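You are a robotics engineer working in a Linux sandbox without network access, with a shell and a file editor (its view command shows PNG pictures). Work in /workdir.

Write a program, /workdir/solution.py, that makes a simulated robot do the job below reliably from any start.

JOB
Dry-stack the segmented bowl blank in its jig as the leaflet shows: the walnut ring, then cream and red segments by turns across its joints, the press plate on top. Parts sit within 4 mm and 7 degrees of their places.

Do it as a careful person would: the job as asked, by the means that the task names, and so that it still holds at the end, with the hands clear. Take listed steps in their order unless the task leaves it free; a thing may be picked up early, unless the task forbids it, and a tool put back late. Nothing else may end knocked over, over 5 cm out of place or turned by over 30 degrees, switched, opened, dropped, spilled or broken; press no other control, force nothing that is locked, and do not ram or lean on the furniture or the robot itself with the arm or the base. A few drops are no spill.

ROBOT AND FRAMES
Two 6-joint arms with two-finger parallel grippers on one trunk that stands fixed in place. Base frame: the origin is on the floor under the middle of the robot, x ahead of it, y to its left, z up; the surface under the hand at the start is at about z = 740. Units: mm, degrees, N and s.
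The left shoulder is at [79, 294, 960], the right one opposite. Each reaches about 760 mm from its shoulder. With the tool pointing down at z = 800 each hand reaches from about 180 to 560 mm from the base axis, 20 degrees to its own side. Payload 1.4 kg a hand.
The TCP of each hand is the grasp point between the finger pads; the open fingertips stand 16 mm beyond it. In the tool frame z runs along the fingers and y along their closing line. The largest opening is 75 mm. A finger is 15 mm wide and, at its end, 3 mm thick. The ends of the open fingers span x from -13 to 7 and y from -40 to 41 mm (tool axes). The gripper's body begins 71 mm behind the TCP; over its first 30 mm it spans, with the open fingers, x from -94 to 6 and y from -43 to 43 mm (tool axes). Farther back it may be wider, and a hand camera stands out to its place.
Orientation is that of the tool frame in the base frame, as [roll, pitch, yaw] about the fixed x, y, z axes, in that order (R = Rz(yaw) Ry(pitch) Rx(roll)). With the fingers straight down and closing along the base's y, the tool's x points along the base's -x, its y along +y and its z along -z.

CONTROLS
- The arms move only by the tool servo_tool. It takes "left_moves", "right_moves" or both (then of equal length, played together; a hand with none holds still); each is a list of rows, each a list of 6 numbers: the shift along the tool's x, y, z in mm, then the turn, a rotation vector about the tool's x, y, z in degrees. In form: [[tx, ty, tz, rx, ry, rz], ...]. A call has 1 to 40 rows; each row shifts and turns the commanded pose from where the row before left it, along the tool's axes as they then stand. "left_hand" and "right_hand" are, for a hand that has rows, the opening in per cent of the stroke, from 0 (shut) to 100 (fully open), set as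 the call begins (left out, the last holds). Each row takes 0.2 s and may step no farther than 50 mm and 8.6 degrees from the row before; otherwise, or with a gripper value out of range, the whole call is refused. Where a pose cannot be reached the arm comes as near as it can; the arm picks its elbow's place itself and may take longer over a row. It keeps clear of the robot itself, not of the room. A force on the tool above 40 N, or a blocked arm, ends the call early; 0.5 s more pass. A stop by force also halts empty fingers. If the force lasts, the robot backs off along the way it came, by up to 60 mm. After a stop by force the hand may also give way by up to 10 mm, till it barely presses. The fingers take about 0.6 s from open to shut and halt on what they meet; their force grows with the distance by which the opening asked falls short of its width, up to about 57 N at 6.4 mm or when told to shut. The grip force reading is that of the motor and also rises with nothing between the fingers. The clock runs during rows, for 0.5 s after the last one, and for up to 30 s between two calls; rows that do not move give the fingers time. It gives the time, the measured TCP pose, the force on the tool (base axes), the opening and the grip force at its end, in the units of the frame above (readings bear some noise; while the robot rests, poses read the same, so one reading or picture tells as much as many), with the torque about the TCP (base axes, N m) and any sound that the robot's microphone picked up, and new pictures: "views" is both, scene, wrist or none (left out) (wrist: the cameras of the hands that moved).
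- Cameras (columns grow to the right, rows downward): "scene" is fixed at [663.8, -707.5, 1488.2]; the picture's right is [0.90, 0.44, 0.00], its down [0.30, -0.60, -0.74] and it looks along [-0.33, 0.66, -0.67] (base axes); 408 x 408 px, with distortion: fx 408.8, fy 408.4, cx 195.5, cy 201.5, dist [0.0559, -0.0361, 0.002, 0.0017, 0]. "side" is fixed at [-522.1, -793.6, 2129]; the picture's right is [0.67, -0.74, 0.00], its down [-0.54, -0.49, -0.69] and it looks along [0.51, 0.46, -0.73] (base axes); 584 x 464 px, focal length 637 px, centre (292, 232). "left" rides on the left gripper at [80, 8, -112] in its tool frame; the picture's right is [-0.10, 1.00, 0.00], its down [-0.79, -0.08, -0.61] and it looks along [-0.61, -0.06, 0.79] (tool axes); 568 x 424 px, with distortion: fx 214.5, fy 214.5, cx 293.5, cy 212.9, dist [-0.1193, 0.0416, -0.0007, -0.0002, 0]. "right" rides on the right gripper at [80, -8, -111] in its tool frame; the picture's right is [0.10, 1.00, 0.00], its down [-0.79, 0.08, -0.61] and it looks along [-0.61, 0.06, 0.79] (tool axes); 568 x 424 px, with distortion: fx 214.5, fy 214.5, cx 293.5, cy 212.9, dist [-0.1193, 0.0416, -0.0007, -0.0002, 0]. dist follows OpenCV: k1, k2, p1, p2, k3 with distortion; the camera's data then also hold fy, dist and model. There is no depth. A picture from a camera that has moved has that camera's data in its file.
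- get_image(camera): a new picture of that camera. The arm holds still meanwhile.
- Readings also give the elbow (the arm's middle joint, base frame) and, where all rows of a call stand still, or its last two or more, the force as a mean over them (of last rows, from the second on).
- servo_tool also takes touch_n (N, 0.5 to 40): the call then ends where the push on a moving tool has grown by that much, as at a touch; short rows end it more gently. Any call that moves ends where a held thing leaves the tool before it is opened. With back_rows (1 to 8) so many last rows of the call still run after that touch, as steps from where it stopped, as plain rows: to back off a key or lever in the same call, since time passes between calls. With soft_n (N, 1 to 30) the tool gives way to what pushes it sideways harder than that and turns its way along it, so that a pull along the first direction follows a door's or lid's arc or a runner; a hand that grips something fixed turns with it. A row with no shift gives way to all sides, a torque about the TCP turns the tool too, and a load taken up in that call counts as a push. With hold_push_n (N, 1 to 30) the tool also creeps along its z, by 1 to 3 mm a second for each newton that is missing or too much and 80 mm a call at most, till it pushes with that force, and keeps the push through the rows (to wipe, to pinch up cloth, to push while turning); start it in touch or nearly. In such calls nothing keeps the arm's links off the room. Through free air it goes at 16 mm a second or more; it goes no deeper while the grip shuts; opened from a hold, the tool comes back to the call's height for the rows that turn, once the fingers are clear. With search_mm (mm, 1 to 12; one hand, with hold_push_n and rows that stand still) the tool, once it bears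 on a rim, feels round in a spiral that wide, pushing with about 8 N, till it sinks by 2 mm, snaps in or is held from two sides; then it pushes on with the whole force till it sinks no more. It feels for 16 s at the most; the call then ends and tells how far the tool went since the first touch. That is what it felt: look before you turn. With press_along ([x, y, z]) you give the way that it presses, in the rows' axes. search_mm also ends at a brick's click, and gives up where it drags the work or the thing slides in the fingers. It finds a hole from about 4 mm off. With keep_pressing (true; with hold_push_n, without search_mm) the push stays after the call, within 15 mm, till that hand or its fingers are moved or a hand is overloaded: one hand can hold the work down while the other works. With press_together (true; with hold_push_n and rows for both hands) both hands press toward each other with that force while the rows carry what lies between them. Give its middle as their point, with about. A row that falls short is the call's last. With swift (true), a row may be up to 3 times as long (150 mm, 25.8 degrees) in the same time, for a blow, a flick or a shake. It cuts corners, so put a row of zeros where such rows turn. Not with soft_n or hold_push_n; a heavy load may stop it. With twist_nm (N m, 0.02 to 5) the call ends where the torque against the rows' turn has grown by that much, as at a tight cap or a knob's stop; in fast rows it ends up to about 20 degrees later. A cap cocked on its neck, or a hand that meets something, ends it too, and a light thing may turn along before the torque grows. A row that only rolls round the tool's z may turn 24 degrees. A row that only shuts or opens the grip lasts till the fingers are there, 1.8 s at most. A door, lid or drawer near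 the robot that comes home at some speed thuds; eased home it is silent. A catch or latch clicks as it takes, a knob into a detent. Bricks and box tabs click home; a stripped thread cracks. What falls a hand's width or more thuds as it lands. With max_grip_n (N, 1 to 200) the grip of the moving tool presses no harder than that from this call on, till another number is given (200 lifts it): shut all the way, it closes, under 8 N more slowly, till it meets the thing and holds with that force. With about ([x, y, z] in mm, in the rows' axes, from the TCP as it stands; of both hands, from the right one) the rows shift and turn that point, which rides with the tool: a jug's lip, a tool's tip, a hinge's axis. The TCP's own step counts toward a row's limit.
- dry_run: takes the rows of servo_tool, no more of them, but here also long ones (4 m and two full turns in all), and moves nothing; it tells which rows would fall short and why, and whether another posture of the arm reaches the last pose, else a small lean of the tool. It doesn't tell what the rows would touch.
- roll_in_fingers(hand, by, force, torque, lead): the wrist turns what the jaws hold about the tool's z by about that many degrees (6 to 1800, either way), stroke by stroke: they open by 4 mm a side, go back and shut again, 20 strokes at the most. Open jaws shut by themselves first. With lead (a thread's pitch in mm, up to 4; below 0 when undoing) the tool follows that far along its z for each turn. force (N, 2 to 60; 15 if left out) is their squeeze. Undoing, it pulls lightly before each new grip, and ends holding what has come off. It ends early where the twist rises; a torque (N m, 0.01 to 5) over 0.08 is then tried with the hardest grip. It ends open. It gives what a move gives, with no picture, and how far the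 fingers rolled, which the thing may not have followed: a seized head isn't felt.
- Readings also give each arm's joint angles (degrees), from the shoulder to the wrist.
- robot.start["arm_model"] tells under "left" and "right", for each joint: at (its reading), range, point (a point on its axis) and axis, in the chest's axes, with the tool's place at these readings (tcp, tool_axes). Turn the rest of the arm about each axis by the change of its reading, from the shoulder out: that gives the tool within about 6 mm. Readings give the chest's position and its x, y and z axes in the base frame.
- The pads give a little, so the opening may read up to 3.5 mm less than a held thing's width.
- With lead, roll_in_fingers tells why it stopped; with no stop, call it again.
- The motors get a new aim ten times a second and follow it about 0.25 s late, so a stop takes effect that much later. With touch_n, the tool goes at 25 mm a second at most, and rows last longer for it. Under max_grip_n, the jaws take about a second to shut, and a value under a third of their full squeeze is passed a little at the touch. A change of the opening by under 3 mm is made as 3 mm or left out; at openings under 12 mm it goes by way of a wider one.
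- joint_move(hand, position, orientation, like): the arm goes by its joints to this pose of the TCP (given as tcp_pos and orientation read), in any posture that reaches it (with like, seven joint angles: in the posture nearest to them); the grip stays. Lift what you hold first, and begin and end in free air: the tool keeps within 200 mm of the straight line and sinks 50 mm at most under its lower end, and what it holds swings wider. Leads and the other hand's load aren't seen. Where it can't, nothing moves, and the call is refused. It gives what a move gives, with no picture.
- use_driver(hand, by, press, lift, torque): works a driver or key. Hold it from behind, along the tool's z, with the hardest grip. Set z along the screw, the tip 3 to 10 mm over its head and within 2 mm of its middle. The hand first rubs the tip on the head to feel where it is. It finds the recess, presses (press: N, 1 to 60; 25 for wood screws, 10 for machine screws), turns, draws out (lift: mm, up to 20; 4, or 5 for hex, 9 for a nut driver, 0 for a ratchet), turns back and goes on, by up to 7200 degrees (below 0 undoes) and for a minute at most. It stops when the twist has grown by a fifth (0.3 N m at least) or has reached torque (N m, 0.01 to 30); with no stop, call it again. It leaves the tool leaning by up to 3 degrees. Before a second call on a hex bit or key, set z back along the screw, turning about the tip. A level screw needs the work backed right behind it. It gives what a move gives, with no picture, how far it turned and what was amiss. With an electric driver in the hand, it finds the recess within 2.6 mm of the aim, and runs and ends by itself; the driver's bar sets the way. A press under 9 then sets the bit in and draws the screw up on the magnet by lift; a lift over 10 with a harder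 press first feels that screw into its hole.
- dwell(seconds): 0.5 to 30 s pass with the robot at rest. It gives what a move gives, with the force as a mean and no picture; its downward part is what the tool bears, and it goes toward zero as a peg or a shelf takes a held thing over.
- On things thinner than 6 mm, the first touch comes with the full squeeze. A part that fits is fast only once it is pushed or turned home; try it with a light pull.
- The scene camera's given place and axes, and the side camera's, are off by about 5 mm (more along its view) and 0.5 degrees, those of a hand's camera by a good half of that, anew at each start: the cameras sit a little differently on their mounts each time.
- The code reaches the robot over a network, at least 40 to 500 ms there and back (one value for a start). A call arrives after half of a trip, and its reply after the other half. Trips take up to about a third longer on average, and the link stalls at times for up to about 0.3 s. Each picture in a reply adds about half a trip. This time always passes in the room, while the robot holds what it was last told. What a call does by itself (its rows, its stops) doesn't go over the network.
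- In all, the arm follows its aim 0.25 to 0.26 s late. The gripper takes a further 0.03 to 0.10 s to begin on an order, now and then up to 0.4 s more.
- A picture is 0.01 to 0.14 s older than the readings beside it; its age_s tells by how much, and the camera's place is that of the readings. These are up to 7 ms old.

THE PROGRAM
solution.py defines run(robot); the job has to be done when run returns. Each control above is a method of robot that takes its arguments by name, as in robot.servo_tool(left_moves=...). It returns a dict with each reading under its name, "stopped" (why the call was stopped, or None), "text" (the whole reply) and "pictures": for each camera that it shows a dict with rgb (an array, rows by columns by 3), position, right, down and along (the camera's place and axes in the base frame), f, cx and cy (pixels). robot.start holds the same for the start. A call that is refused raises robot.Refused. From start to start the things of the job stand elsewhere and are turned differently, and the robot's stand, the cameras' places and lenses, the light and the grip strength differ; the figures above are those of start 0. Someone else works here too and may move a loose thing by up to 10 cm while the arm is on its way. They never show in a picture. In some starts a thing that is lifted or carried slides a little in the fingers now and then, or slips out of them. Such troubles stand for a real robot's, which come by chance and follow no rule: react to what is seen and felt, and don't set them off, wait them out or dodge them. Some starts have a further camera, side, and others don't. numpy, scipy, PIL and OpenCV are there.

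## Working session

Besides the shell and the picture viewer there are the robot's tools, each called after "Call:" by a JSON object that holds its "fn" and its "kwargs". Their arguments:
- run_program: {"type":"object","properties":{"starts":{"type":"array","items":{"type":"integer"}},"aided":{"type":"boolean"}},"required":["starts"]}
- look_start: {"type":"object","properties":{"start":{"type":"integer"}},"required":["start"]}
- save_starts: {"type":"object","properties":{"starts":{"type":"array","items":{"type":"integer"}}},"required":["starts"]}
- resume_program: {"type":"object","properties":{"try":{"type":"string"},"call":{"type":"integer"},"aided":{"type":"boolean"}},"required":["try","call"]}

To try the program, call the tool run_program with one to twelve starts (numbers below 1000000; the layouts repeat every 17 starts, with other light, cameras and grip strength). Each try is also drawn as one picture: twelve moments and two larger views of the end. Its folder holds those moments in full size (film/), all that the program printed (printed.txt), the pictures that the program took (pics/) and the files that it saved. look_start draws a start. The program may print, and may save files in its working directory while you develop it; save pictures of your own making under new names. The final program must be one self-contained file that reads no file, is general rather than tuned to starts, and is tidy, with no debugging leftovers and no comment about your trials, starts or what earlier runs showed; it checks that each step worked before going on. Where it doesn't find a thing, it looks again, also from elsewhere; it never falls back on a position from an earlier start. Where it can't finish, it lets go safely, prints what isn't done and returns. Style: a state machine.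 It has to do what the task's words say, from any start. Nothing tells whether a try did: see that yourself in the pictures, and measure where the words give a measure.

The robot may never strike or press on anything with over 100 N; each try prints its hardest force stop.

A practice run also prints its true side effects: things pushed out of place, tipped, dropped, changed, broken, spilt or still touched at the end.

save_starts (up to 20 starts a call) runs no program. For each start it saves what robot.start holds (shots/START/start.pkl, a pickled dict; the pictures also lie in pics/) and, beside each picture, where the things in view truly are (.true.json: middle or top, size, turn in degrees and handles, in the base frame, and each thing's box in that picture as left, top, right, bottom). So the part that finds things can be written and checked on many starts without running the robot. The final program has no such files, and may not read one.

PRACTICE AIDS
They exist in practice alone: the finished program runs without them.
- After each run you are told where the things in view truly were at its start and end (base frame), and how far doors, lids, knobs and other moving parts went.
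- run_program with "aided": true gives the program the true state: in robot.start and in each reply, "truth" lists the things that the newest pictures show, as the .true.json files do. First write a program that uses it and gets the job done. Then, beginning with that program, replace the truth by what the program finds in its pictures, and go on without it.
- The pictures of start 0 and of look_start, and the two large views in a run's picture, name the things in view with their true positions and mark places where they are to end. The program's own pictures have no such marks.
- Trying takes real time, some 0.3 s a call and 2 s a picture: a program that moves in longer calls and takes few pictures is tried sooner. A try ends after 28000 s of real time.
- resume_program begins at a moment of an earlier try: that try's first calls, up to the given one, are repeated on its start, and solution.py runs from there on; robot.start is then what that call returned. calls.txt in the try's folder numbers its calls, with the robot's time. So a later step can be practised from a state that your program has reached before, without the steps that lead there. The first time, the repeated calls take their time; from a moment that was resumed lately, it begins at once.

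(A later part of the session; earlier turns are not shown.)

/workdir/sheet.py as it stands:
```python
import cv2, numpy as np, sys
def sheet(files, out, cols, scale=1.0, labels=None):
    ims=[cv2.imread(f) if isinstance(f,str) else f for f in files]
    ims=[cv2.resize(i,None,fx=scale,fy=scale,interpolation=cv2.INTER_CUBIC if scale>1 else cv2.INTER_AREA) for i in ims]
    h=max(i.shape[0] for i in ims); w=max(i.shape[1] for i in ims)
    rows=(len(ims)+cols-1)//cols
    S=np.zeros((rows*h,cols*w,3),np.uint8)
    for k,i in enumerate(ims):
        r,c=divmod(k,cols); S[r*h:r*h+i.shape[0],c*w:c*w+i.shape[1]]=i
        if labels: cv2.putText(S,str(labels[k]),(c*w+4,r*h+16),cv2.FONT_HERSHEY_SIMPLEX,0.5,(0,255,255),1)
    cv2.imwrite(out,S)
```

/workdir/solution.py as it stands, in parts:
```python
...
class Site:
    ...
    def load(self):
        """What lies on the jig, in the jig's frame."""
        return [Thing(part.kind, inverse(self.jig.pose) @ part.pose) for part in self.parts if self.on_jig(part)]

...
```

```bash
cd /workdir && ls runs/036_start233/pics | sed -n 1,12p; cat runs/036_start233/pics/$(ls runs/036_start233/pics | grep json | sed -n 30p); cat dev.py | head -60
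```

```text
000_left.json
000_left.png
000_right.json
000_right.png
000_scene.json
000_scene.png
000_side.json
000_side.png
005_left.json
005_left.png
008_left.json
008_left.png
{"position": [232.2, 66.4, 981.2], "right": [-0.5359, 0.8142, -0.2231], "down": [0.5431, 0.5349, 0.6472], "along": [0.6463, 0.2258, -0.7289], "f": 214.5, "cx": 293.5, "cy": 212.9, "fy": 214.5, "dist": [-0.1193, 0.0416, -0.0007, -0.0002, 0], "model": "radial", "age_s": 0.024}import glob, pickle, sys, time
exec(''.join(open(f).read() for f in sorted(glob.glob('/workdir/src/*.py'))))
from sheet import sheet
np.set_printoptions(precision=2,suppress=True,linewidth=200)
def rpose(r,h):
    T=shift(r[h+'_tcp_pos']); T[:3,:3]=Rotation.from_euler('xyz',r[h+'_orientation'],degrees=True).as_matrix(); return T
def cpose(p):
    T=shift(p['position']); T[:3,:3]=Rotation.from_matrix(np.array([p['right'],p['down'],p['along']]).T).as_matrix(); return T
def overlay(view,items,scale=2,crop=None,gamma=1):
    im=(np.exp(view.image)-12).clip(0,255)[...,::-1]; im=(255*(im/255)**gamma).astype(np.uint8)
    o=np.zeros(2)
    if crop is not None:
        c,r=crop; o=np.clip(np.array(c).round().astype(int)-r,0,[im.shape[1]-2*r,im.shape[0]-2*r]); im=im[o[1]:o[1]+2*r,o[0]:o[0]+2*r]
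    im=cv2.resize(im,None,fx=scale,fy=scale,interpolation=cv2.INTER_CUBIC)
    for it in items:
        shape,pose=it[:2]; col=it[2] if len(it)>2 else (0,255,0)
        O=Outline(view,shape,pose,it[3] if len(it)>3 else ())
        for u,t in zip(O.pixels,O.along):
            a,b=[tuple((((u+s*t-o+.5)*scale-.5)*16).astype(int)) for s in(-1.2,1.2)]
            cv2.line(im,a,b,col,1,cv2.LINE_AA,4)
    return im
def load_run(run,use=None,verbose=False):
    """calibrated views of a probe log"""
    L=[l for l in pickle.load(open(f'runs/{run}/log.pkl','rb')) if l[4]['pictures']]; lens={}; cal={}; S=[]; D=[]; n={'left':0,'right':0}
    for l in L:
        h=l[0]; r=l[4]; p=r['pictures'][h]; T=rpose(r,h); side=1 if h=='left' else -1
        if h not in lens:
            lens[h]=Lens(p); ms=[inverse(rpose(m[4],h))@cpose(m[4]['pictures'][h]) for m in L if m[0]==h]
            cal[h]=Calibration(side,moved(ms[0],np.mean([step_between(ms[0],m) for m in ms],0)))
        q=backward(side,T); D.append((h,q,r)); n[h]+=1
        v=View(p['rgb'],lens[h],cal[h].tool(q),cal[h].mount,r[h+'_gripper_width'],740)
        J=[t for t in r['truth'] if t['name']=='ring jig']
        if not J or (use and n[h]>use): continue
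        f=locate(v,SHAPES['jig'],shift([*J[0]['centre'][:2],765.5])@turn(J[0]['yaw']*Z),spread(15,15,8,3,3,5))
        if f.count>90 and f.support>.85: S.append(Sighting(cal[h],q,v,f)); S[-1].truth=J[0]
    t0=time.time(); table=calibrate([cal['left'],cal['right']],S)
    if verbose:
        print(run,len(S),'table',round(table,1),'t',round(time.time()-t0,1))
        for h in cal:
            E=np.array([step_between(shift([*s.truth['centre'][:2],table+JIG_HEIGHT])@turn(s.truth['yaw']*Z),s.pose) for s in S if s.calibration is cal[h]])
            print('  ',h[0],cal[h].values,'\n       err mean',E.mean(0),'sd',E.std(0))
    return D,cal,lens,table
def views_of(D,cal,lens,table):
    for h,q,r in D: yield h,r,View(r['pictures'][h]['rgb'],lens[h],cal[h].tool(q),cal[h].mount,r[h+'_gripper_width'],table)
KIND={'walnut segment':'walnut','maple segment':'cream','padauk segment':'red','ring jig':'jig'}
def load_cal(run,name='cal.pkl'):
    L=[l for l in pickle.load(open(f'runs/{run}/log.pkl','rb')) if l[4]['pictures']]
    C,table=pickle.load(open(f'runs/{run}/{name}','rb')); cal={};lens={};D=[]
    for l in L:
        h=l[0]; r=l[4]; side=1 if h=='left' else -1
        if h not in lens: lens[h]=Lens(r['pictures'][h]); cal[h]=Calibration(side,C[h][1]); cal[h].adopt(C[h][0])
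        D.append((h,backward(side,rpose(r,h)),r))
    return D,cal,lens,table
class Run:
    def __init__(s,name):
        d=pickle.load(open(f'runs/{name}/log.pkl','rb')); s.log=d['log']; s.start=d['start']; s.cal={}
        s.lens={h:Lens(d['start']['pictures'][h]) for h in('left','right')}
        for h,(v,m) in d['cal'].items(): s.cal[h]=Calibration(1 if h=='left' else -1,m); s.cal[h].adopt(v)
        s.views=[e for e in s.log if e['type']=='view']
    def view(s,e):
```

```bash
cd /workdir && grep -n "def reach_for" -A26 solution.py; grep -n "def verify" -A26 solution.py; cat > seq.py <<'EOF'
import sys,glob,os,json,numpy as np
run=sys.argv[1]
fs=sorted(glob.glob(f'runs/{run}/pics/*.json'), key=lambda f:int(os.path.basename(f).split('_')[0]))
out=[]
for f in fs:
    n=os.path.basename(f)[:-5]
    if 'scene' in n or 'side' in n: continue
    d=json.load(open(f)); p=np.array(d['position']); R=np.array([d['right'],d['down'],d['along']]).T
    # tcp in camera frame (approx)
    s=1 if 'left' in n else -1
    M=np.array([[-0.10*s,1,0],[-0.79,-0.08*s,-0.61],[-0.61,-0.06*s,0.79]]).T
    Rt=R@M.T; t=p-Rt@np.array([80,8*s,-112])
    out.append((n,t))
print(' '.join(f"{n.split('_')[0]}{n.split('_')[1][0]}({t[0]:.0f},{t[1]:.0f},{t[2]:.0f})" for n,t in out[int(sys.argv[2]):int(sys.argv[3])]))
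EOF
python seq.py 036_start233 20 110
```

```text
2079:    def reach_for(self, tool):
2080-        """Brings the open fingers down round a part."""
2081-        above = backed_off(tool, 26)
2082-        self.arm.travel(above)
2083-        self.arm.glide(above)
2084-        self.arm.settle(above, 2.0, 3.0)
2085-        self.arm.glide(tool, 7)
2086-        miss = step_between(self.arm.pose, tool)
2087-        if miss[2] > -5:
2088-            miss = self.arm.settle(tool, 1.8, 1.2)
2089-        if np.linalg.norm(miss[:3]) > 4:
2090-            raise Mishap('the fingers are blocked on their way to the part')
2091-
2092-    def open_and_leave(self):
2093-        self.arm.spread_fingers(self.move.width + 2 * FINGER_ROOM)
2094-        self.arm.glide(backed_off(self.arm.pose, 28), 6)
2095-
2096-    def let_go(self):
2097-        """Lowers what is still held till it rests on something, and lets go."""
2098-        if self.hold is not None and self.feels_part():
2099-            down = (-4 * self.arm.pose[2, :3]).tolist() + [0.0] * 3
2100-            try:
2101-                self.arm.send([down] * 30, touch_n=6)
2102-            except Mishap:
2103-                pass
2104-            self.arm.anchor()
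2105-            self.open_and_leave()
1874:    def verify(self):
1875-        """Looks the stack over from several sides."""
1876-        site = self.site
1877-        self.arm.spread_fingers(STROKE)
1878-        views = [self.look_at_jig(height, roll * self.arm.side, lean)[0] for height, roll, lean in self.STACK_VIEWS]
1879-        site.align(views)
1880-        site.parts += site.find_fallen_plate(views)
1881-        exposed = site.exposed()
1882-        doubtful = [part for part in exposed if not site.find_again(views, part)]
1883-        for part in site.parts:
1884-            if part.kind in LENGTHS and part not in exposed and site.in_a_place(part):
1885-                site.gauge(views, part)
1886-        site.find_seated(views)
1887-        lost = [part.kind for part in doubtful if not self.look_for(part)]
1888-        if lost:
1889-            raise Mishap(f"gone from the stack: {', '.join(lost)}")
1890-        self.step = site.next_step()
1891-        return self.plan
1892-
1893-    def draw_jig(self):
1894-        """Slides the jig into the arms' reach by its pin, bearing part of its weight."""
1895-        site, move = self.site, self.move
1896-        self.draws.append(self.step)
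1897-        self.track_jig(self.hover())
1898-        if site.jig.gap(move.origin[:3, 3]) > 10:
1899-            raise Mishap('the jig has been moved')
1900-        self.reach_for(site.jig.pose @ move.grip)
066l(400,178,953) 068l(270,182,954) 071l(266,440,953) 073l(398,421,953) 078l(346,320,846) 087l(321,95,881) 089l(322,95,880) 092l(319,95,878) 095l(322,95,891) 099l(400,177,953) 101l(271,181,954) 103l(266,438,953) 106l(399,421,954) 110r(321,85,900) 114r(380,-190,952) 116r(272,-188,957) 118r(268,-440,955) 121r(382,-415,953) 127l(227,393,847) 136l(283,130,856) 142l(274,137,794) 144l(273,138,799) 150l(281,130,801) 158l(321,96,877) 162l(284,407,845) 171l(316,144,855) 176l(317,156,793) 180l(317,156,797) 187l(317,145,800) 193l(322,95,877) 198l(416,349,847) 206l(272,103,853) 213l(261,105,795) 216l(260,104,799) 220l(272,103,801) 230l(321,95,878) 234l(216,472,846) 243l(283,72,857) 248l(272,64,796) 251l(271,64,800) 257l(280,72,801) 264l(321,96,878) 268l(279,325,847) 278l(311,56,855) 283l(308,41,793) 288l(309,41,796) 294l(310,53,800) 301l(320,96,875) 304l(323,95,881) 306l(322,95,881) 309l(321,97,878) 313l(324,403,846) 323l(350,64,854) 329l(359,54,792) 333l(357,55,795) 339l(349,65,797) 348l(321,96,876) 353l(292,495,845) 362l(365,98,855) 367l(376,95,794) 369l(375,96,798) 374l(364,96,798) 380l(322,94,877) 385l(215,325,847) 395l(351,131,857) 400l(357,137,795) 403l(358,138,799) 408l(349,131,798) 414l(321,97,877) 417l(323,95,882) 419l(322,95,881) 421l(319,97,879) 427r(376,-118,850) 435r(270,67,856) 441r(259,63,811) 443r(259,63,813) 447r(269,67,817) 457r(301,60,883) 460r(319,85,881) 462r(318,86,881) 464r(317,84,884) 468r(304,-114,850) 477r(331,36,858) 483r(334,26,811) 486r(334,25,814) 489r(330,36,818) 497r(295,52,881) 500r(319,85,881) 502r(318,86,882) 505r(318,85,883)
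```

```bash
cd /workdir && cat > missed.py <<'EOF'
import sys,glob,os,json,numpy as np,cv2
from sheet import sheet
ims=[];labs=[]
for run in sys.argv[1:]:
    fs=sorted(glob.glob(f'runs/{run}/pics/*.json'), key=lambda f:int(os.path.basename(f).split('_')[0]))
    out=[]
    for f in fs:
        n=os.path.basename(f)[:-5]
        if 'scene' in n or 'side' in n: continue
        d=json.load(open(f)); p=np.array(d['position']); R=np.array([d['right'],d['down'],d['along']]).T
        s=1 if 'left' in n else -1
        M=np.array([[-0.10*s,1,0],[-0.79,-0.08*s,-0.61],[-0.61,-0.06*s,0.79]]).T
        Rt=R@M.T; t=p-Rt@np.array([80,8*s,-112]); out.append((n,t))
    for k in range(8,len(out)-8):
        z=[o[1][2] for o in out[k:k+8]]
        if z[0]<862 and all(866<a<905 for a in z[1:4]) and np.linalg.norm(out[k][1][:2]-out[k+1][1][:2])>110:
            print(run,' '.join(f"{n.split('_')[0]}{n.split('_')[1][0]}({t[0]:.0f},{t[1]:.0f},{t[2]:.0f})" for n,t in out[k-1:k+12]))
EOF
python missed.py 035_start22{4,5,9} 036_start23{0,3,4}
```

```text
035_start224 148l(345,130,878) 153l(291,438,847) 162l(342,127,885) 165l(345,128,889) 167l(346,131,885) 170l(344,131,893) 174l(425,164,954) 176l(267,177,953) 178l(262,449,951) 180l(426,438,955) 185r(330,105,902) 188r(389,-184,950) 191r(269,-184,955)
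035_start224 408l(411,475,849) 423l(297,376,849) 429l(344,126,886) 431l(345,127,889) 433l(344,131,884) 436l(344,130,893) 439l(425,163,954) 441l(266,176,953) 443l(262,448,950) 445l(424,436,954) 450r(330,103,900) 453r(389,-185,952) 455r(267,-185,955)
035_start225 181l(397,101,878) 186l(414,294,845) 194l(395,103,883) 196l(398,102,886) 198l(398,104,883) 202l(397,103,892) 205l(425,165,952) 207l(265,177,953) 210l(264,446,950) 212l(416,431,955) 216r(376,75,901) 220r(397,-180,955) 222r(268,-184,953)
035_start229 261l(429,120,885) 265l(378,299,845) 274l(427,119,883) 276l(429,116,888) 279l(431,120,886) 282l(428,120,893) 285l(425,164,952) 287l(263,177,953) 289l(267,449,951) 292l(429,438,954) 296r(381,54,896) 299r(391,-184,954) 301r(268,-186,954)
036_start230 570r(243,-43,850) 576l(229,-64,859) 583l(309,122,892) 585l(311,128,897) 587l(312,132,891) 590l(312,128,897) 593l(434,152,953) 596l(263,166,950) 598l(261,459,951) 600l(434,445,955) 604r(310,104,900) 607r(381,-191,951) 609r(270,-187,957)
036_start233 073l(398,421,953) 078l(346,320,846) 087l(321,95,881) 089l(322,95,880) 092l(319,95,878) 095l(322,95,891) 099l(400,177,953) 101l(271,181,954) 103l(266,438,953) 106l(399,421,954) 110r(321,85,900) 114r(380,-190,952) 116r(272,-188,957)
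036_start234 516l(442,67,877) 521r(525,-201,851) 530r(468,54,883) 532r(467,57,883) 534r(468,56,885) 537r(430,23,891) 540r(408,-175,953) 542r(268,-183,954) 544r(263,-444,953) 547r(407,-427,954) 551l(462,56,898) 554l(408,175,952) 556l(268,180,953)
```

```bash
cd /workdir && python - <<'EOF'
from sheet import sheet
L=[('035_start224','153_left'),('035_start224','180_left'),('035_start225','186_left'),('035_start225','205_left'),
('035_start229','265_left'),('035_start229','285_left'),('036_start230','576_left'),('036_start230','609_right'),
('036_start233','073_left'),('036_start233','106_left'),('036_start234','521_right'),('036_start234','540_right')]
sheet([f'runs/{r}/pics/{n}.png' for r,n in L],'missed.png',4,0.8,[r[-3:]+' '+n for r,n in L])
EOF
python seq.py 035_start224 34 100; echo; python seq.py 036_start230 120 160
```

```text
136l(317,172,800) 148l(345,130,878) 153l(291,438,847) 162l(342,127,885) 165l(345,128,889) 167l(346,131,885) 170l(344,131,893) 174l(425,164,954) 176l(267,177,953) 178l(262,449,951) 180l(426,438,955) 185r(330,105,902) 188r(389,-184,950) 191r(269,-184,955) 193r(267,-439,955) 195r(380,-413,954) 201l(218,564,847) 210l(294,144,858) 215l(284,147,798) 218l(283,145,802) 225l(295,142,805) 235l(343,128,879) 239l(412,365,848) 250l(297,112,855) 254l(283,106,795) 259l(284,104,800) 263l(296,111,801) 271l(345,128,878) 276l(310,562,850) 286l(322,88,857) 292l(316,77,800) 294l(317,75,803) 300l(322,85,805) 311l(342,129,877) 316l(232,458,846) 324l(385,120,861) 330l(396,114,799) 333l(397,114,804) 339l(385,118,804) 347l(345,130,878) 352l(206,309,845) 366l(243,34,845) 370l(243,39,848) 379l(360,88,857) 384l(366,78,800) 386l(366,77,805) 395l(361,89,804) 404l(344,129,878) 408l(411,475,849) 423l(297,376,849) 429l(344,126,886) 431l(345,127,889) 433l(344,131,884) 436l(344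,130,893) 439l(425,163,954) 441l(266,176,953) 443l(262,448,950) 445l(424,436,954) 450r(330,103,900) 453r(389,-185,952) 455r(267,-185,955) 457r(266,-437,953) 459r(378,-414,955) 465l(316,483,848) 479l(240,36,847) 485r(249,35,853)

607r(381,-191,951) 609r(270,-187,957) 611r(264,-437,954) 613r(379,-413,954) 619l(268,-127,855) 629l(369,129,859) 634l(381,128,810) 636l(381,129,815) 641l(369,129,817) 649l(313,130,883) 653l(309,121,891) 655l(311,126,898) 657l(312,132,891) 662r(367,-151,845) 670r(283,96,853) 675r(274,88,807) 678r(274,89,810) 684r(282,97,811) 690r(306,106,880) 694r(325,133,882) 696r(325,134,881) 698r(323,131,881) 702r(320,-200,851) 717r(317,-52,849) 722l(306,-65,855) 732l(351,89,857) 739l(357,78,807) 742l(357,79,811) 747l(350,88,812) 752l(313,130,883) 757r(439,-192,851) 771r(339,-52,848) 777l(326,-62,856) 785l(351,170,853) 790l(358,178,803) 793l(357,177,806) 799l(349,168,809) 805l(311,125,878) 810r(185,-209,850) 812r(238,-175,879)
```

View /workdir/missed.png

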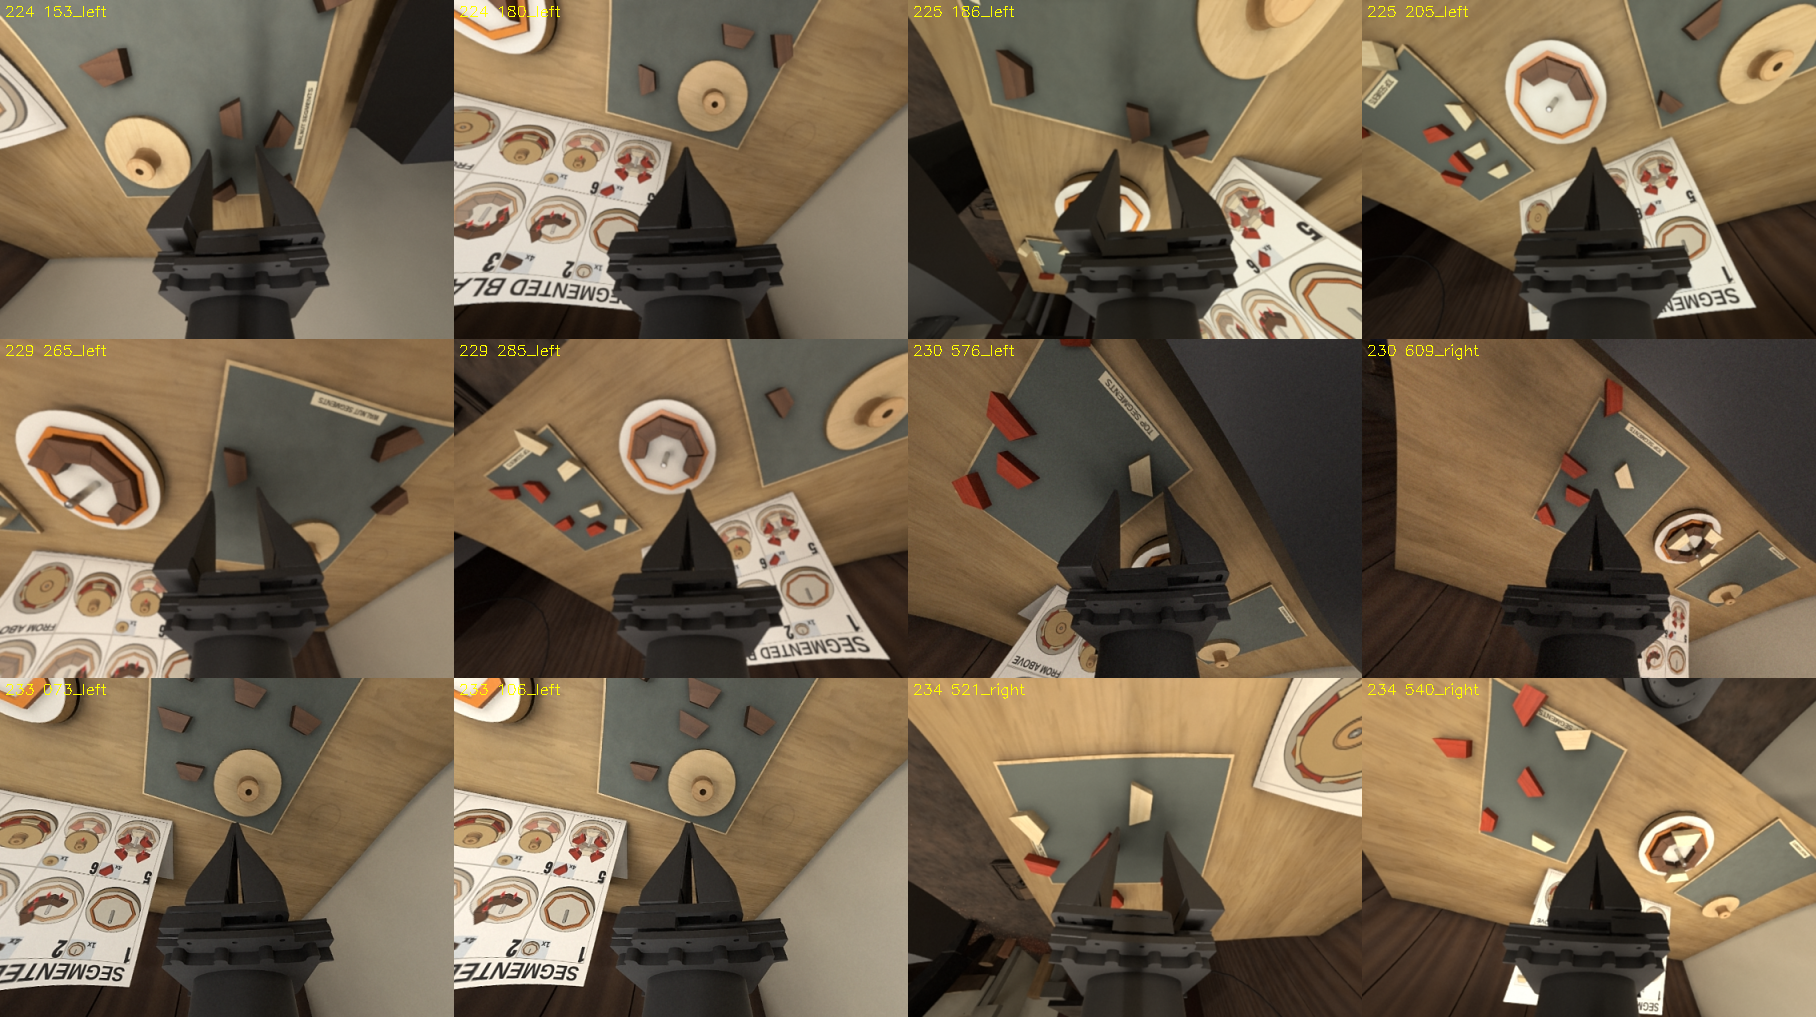

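```bash
cd /workdir && python seq.py 035_start224 100 135; echo; python seq.py 035_start225 58 100; echo; python seq.py 035_start229 74 105; echo; python seq.py 036_start234 128 160; python - <<'EOF'
from sheet import sheet
L=['408_left','423_left','436_left','439_left','441_left','443_left','445_left','465_left']
sheet([f'runs/035_start224/pics/{n}.png' for n in L],'m224.png',4,0.8,L)
EOF
grep -n "def plan" -A32 solution.py
```

```text
499r(249,-95,849) 504l(239,-103,856) 513l(381,155,855) 520l(390,160,793) 523l(391,159,796) 526l(381,154,798) 534l(343,129,876) 537l(343,127,885) 540l(346,127,889) 542l(346,130,886) 546l(235,-32,850) 558l(335,187,850) 568l(241,39,844) 571l(335,131,893) 574l(423,163,954) 576l(264,175,952) 578l(264,449,951) 580l(426,436,956) 584r(332,106,902) 587r(390,-184,952) 589r(268,-185,955) 591r(267,-438,955) 593r(380,-413,953) 599l(248,38,850) 608l(332,185,849) 613l(332,196,803) 615l(331,198,807) 622l(333,186,808) 631l(345,126,878) 635l(344,126,887) 637l(344,126,890) 639l(345,130,886) 643l(372,-58,853) 652l(288,126,856) 659l(272,125,807)

247l(350,65,794) 251l(350,64,797) 259l(359,73,798) 269l(394,104,877) 273l(400,359,846) 282l(390,56,856) 286l(389,46,795) 289l(392,44,798) 294l(392,55,799) 301l(399,104,876) 305l(273,401,845) 315l(428,73,858) 320l(435,64,795) 325l(435,63,798) 331l(427,72,800) 338l(393,103,878) 343l(356,485,846) 353l(438,105,853) 358l(450,106,793) 362l(452,106,797) 367l(441,107,800) 380l(395,103,877) 384l(489,280,847) 394l(425,138,851) 401l(434,148,792) 405l(435,148,798) 414l(427,138,799) 423l(395,104,875) 426l(395,104,883) 429l(397,102,886) 431l(399,106,885) 435l(329,-72,853) 446l(416,54,848) 450l(416,41,805) 453l(418,40,809) 459l(415,51,813) 466l(398,105,878) 471r(411,-109,849) 483r(352,82,857) 487r(338,75,808) 491r(338,76,811) 494r(350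,81,815)

312l(434,324,848) 320l(476,117,859) 324l(487,116,797) 327l(489,118,799) 331l(478,118,803) 340l(431,120,881) 344l(428,118,885) 347l(430,116,890) 349l(429,121,886) 353l(314,488,848) 362l(462,88,861) 367l(470,81,799) 369l(470,78,802) 373l(462,86,803) 383l(426,118,878) 386l(427,119,884) 389l(429,116,888) 391l(428,120,885) 395l(389,549,848) 406l(429,72,860) 410l(425,60,797) 412l(428,59,802) 416l(429,70,801) 425l(429,118,878) 428l(428,117,885) 430l(428,116,889) 433l(428,121,887) 438l(300,-96,851) 452l(448,68,850) 457l(452,54,806) 460l(452,54,810)

662l(465,57,880) 665l(468,52,883) 667l(461,52,884) 669l(464,54,883) 674r(467,-415,852) 684r(454,4,858) 689r(447,-8,807) 692r(451,-7,814) 699r(454,4,812) 708r(408,3,881) 712r(470,-281,848) 720r(414,62,861) 727r(401,64,810) 729r(402,66,814) 734r(413,64,816) 744r(399,-4,877) 748r(351,-310,846) 761r(362,-15,848) 767l(356,-20,853) 775l(474,107,853) 779l(472,118,806) 782l(476,117,811) 789l(473,106,810) 795l(444,64,877) 798l(469,53,883) 800l(461,53,886) 802l(466,55,884) 808r(583,-345,855) 826r(322,50,852) 831l(327,49,849) 839l(521,40,857) 846l(530,37,807)
1852:    def plan(self):
1853-        site = self.site
1854-        if not self.surveyed:
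1855-            return self.survey
1856-        if site.next_step() != self.step:
1857-            return self.verify
1858-        if self.step is None or self.moves == self.MOST_MOVES:
1859-            return self.finish
1860-        seated = len(site.progress()[0])
1861-        if seated > self.most_seated:
1862-            self.most_seated, self.idle_moves = seated, 0
1863-        self.move = self.jig_move()
1864-        if self.move:
1865-            return self.draw_jig
1866-        moves = possible_moves(site, whim=max(self.idle_moves - 1, 0))
1867-        self.move = next((move for move in moves if np.isfinite(move.cost)), None)
1868-        self.moves += 1
1869-        self.idle_moves += 1
1870-        if self.move is None:
1871-            raise Mishap('no part that is needed next can be taken to its place')
1872-        return self.approach
1873-
1874-    def verify(self):
1875-        """Looks the stack over from several sides."""
1876-        site = self.site
1877-        self.arm.spread_fingers(STROKE)
1878-        views = [self.look_at_jig(height, roll * self.arm.side, lean)[0] for height, roll, lean in self.STACK_VIEWS]
1879-        site.align(views)
1880-        site.parts += site.find_fallen_plate(views)
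1881-        exposed = site.exposed()
1882-        doubtful = [part for part in exposed if not site.find_again(views, part)]
1883-        for part in site.parts:
1884-            if part.kind in LENGTHS and part not in exposed and site.in_a_place(part):
```

View /workdir/m224.png

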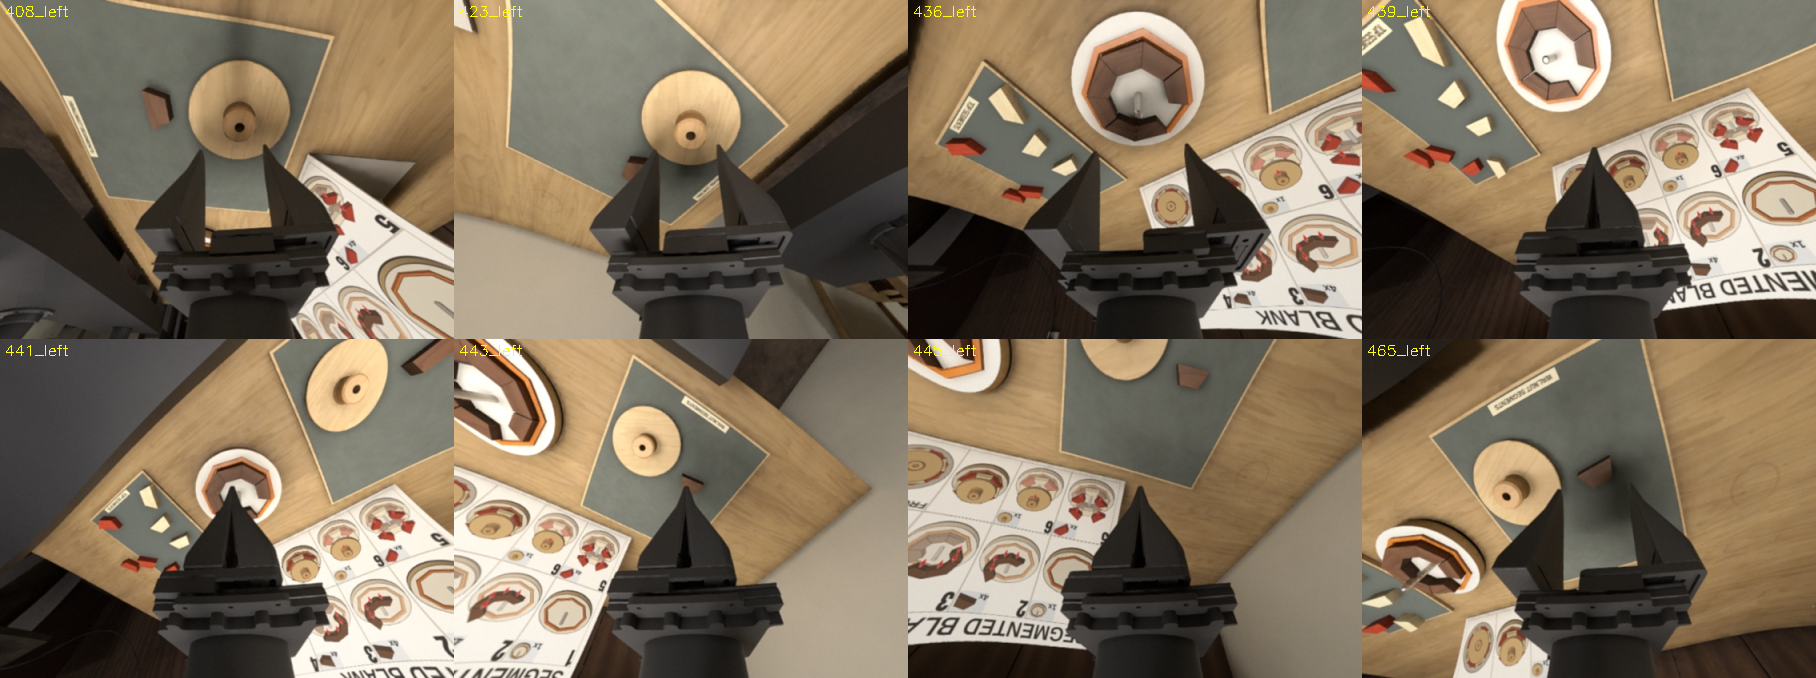

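```bash
cd /workdir && grep -n "^class Options" solution.py; grep -n "^def possible_moves" solution.py; awk '/^class Options/{p=1} /^class Job/{p=0} p' solution.py | head -260; python - <<'EOF'
from sheet import sheet
L=['546_left','558_left','568_left','599_left','608_left','613_left']
sheet([f'runs/035_start224/pics/{n}.png' for n in L],'m224b.png',3,1,L)
EOF
```

```text
1654:class Options:
1731:def possible_moves(site, whim):
class Options:
    """Poses that a part might have, with the effort for each pose, arm and grip."""

    def __init__(self, site, grips, poses, efforts, in_jig=False):
        self.site, self.grips, self.poses, self.efforts, self.in_jig = site, grips, poses, np.array(efforts), in_jig
        self.least = (self.efforts + grips.costs).min()

    @classmethod
    def as_it_lies(cls, site, part, grips):
        obstacles = site.others(part)
        return cls(site, grips, [part.pose], [site.effort(part.pose, grips, obstacles)])

    @classmethod
    def in_place(cls, site, kind, place, grips, obstacles):
        """A segment in its place, or the plate turned in any way."""
        poses = [site.jig.pose @ place @ spin for spin in (SPINS if kind == 'plate' else SPINS[:1])]
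        efforts = [site.effort(pose, grips, obstacles, pose[:3, :3] @ WAY_INTO_RING) for pose in poses]
        return cls(site, grips, poses, efforts + grips.grazing(), in_jig=True)

    @classmethod
    def on_table(cls, site, part, grips, fallback):
        """The part at free spots, best at the first ones and with its top up; failing these, at the fallback pose."""
        top = site.top_side(part)
        choices = [(pose, 0.1 * rank + UPSIDE_DOWN * (top * pose[2, 2] < 0))
                   for rank, spot in enumerate(site.free_spots(part)) for pose in set_down_poses(part, spot)]
        choices.append((fallback, HOPELESS))
        efforts = [cost + site.effort(pose, grips, site.others(part)) for pose, cost in choices]
        return cls(site, grips, [pose for pose, _ in choices], efforts)


class Move:
    """The easiest way to take a part from where it lies to one of the poses offered."""

    def __init__(self, part, start, end):
        total = start.efforts[0] + end.efforts.min(0) + start.grips.costs
        arm, grip = np.unravel_index(total.argmin(), total.shape)
        self.part, self.origin, self.site, self.cost = part, part.pose, start.site, total.min()
        self.arm, self.grip, self.width = self.site.arms[arm], start.grips.tools[grip], start.grips.width
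        self.aim_at(end, end.efforts[:, arm, grip].argmin())

    def aim_at(self, options, choice):
        self.choice, self.in_jig = choice, options.in_jig
        self.end = (inverse(self.site.jig.pose) if self.in_jig else np.eye(4)) @ options.poses[choice]

    def goal(self, offset=0 * Z):
        """The part's pose at its end, or off it: along its place's axes in the jig, else along the base's."""
        return self.site.jig.pose @ self.end @ shift(offset) if self.in_jig else shift(offset) @ self.end


def ways_to_take(site, part, whim):
    """The usual grips and, where these are hard, rough ones; the easiest kind first."""
    ways = [Options.as_it_lies(site, part, Grips.of(part, whim))]
    if ways[0].least > AWKWARD and part.kind in LENGTHS:
        rough = (Options.as_it_lies(site, part, grips) for grips in Grips.rough(part, whim))
        ways += [way for way in rough if np.isfinite(way.least)]
    return sorted(ways, key=lambda way: way.least)[:5]


def move_halfway(site, part, start, place):
    """A move to a free spot, and the cost of going on from there to the place."""
    spots = Options.on_table(site, part, start.grips, part.pose)
    onward = (spots.efforts + place.efforts.min(0) + start.grips.costs).min((1, 2))
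    spots.efforts += onward[:, None, None]
    move = Move(part, start, spots)
    return move, onward[move.choice]


def move_aside(site, part, ways):
    """The easiest move to a free spot; with a rough grip, to one where a square grip is easy afterwards."""
    ends = [Options.on_table(site, part, way.grips, part.pose) for way in ways]
    if not (ways[0].grips.square or upright(part)):
        square = Options.on_table(site, part, Grips.of(part), part.pose)
        for end in ends:
            end.efforts += (square.efforts + square.grips.costs).min((1, 2), keepdims=True).clip(0, HOPELESS)
    return min((Move(part, way, end) for way, end in zip(ways, ends)), key=lambda move: move.cost)


def possible_moves(site, whim):
    """Moves that bring the job on, the best first and last those that clear a needed part's neighbours away.

    `whim` varies the choice of grips after a failure.
    """
    seated, empty = site.progress()
    kind, places = next(iter(empty.items()))
    loose = [part for part in site.parts if part not in seated]
    strays = sorted(filter(site.astray, loose), key=lambda part: (part.kind != 'plate', -part.position[2]))
    in_plain_view = len(strays) < 2 and all(part.kind != 'plate' for part in strays)
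    wanted = strays or [part for part in loose if part.kind == kind]
    ways = {part: ways_to_take(site, part, whim) for part in wanted}
    starts = {part: ways[part][0] for part in wanted}
    ready = [part for part in wanted if part.kind == kind and in_plain_view and starts[part].grips.square]
    if ready:
        obstacles = [thing for thing in site.others(None) if thing not in strays]
        ends = [Options.in_place(site, kind, place, starts[ready[0]].grips, obstacles) for place in places]
        moves = [[Move(part, starts[part], end) for end in ends] for part in ready]
        costs = np.array([[move.cost for move in row] for row in moves])
        relayed = np.array([[starts[part].least + end.least + DETOUR for end in ends] for part in ready])
        apart = [3.0 * all(part.gap(end.poses[0][:3, 3]) > 45 for part in seated) for end in ends]
        pairs = zip(*linear_sum_assignment(np.minimum(costs, relayed).clip(0, 99)))
        for i, j in sorted(pairs, key=lambda pair: min(costs[pair], relayed[pair]) + apart[pair[1]]):
            if relayed[i, j] < costs[i, j]:
                relay, onward = move_halfway(site, ready[i], starts[ready[i]], ends[j])
                if onward < costs[i, j] - DETOUR / 2:
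                    yield relay
            yield moves[i][j]
    for part in wanted:
        if part in strays or part not in ready:
            yield move_aside(site, part, ways[part])
    for part in loose:
        if part not in wanted and any(part.gap(other.position) < part.shape.radius + 40 for other in wanted):
            yield move_aside(site, part, ways_to_take(site, part, whim))


# ----------------------------------------------------------------- the job

ALONG_PADS = np.array([1, 0, 1, 0, 1, 0])  # the shifts and the turn that shutting fingers leave as they are
HAIR = 1.8 * Z  # a segment is let go this far over its seat, where the soft arm would skid if it pressed
FAILED_RECKONINGS = ValueError, ArithmeticError, cv2.error  # where a picture shows too little to work with


def backed_off(tool, distance):
    """The tool drawn back as nearly upward as the part between its fingers allows."""
    return shift(distance * unit(Z - tool[2, 1] * tool[:3, 1])) @ tool
```

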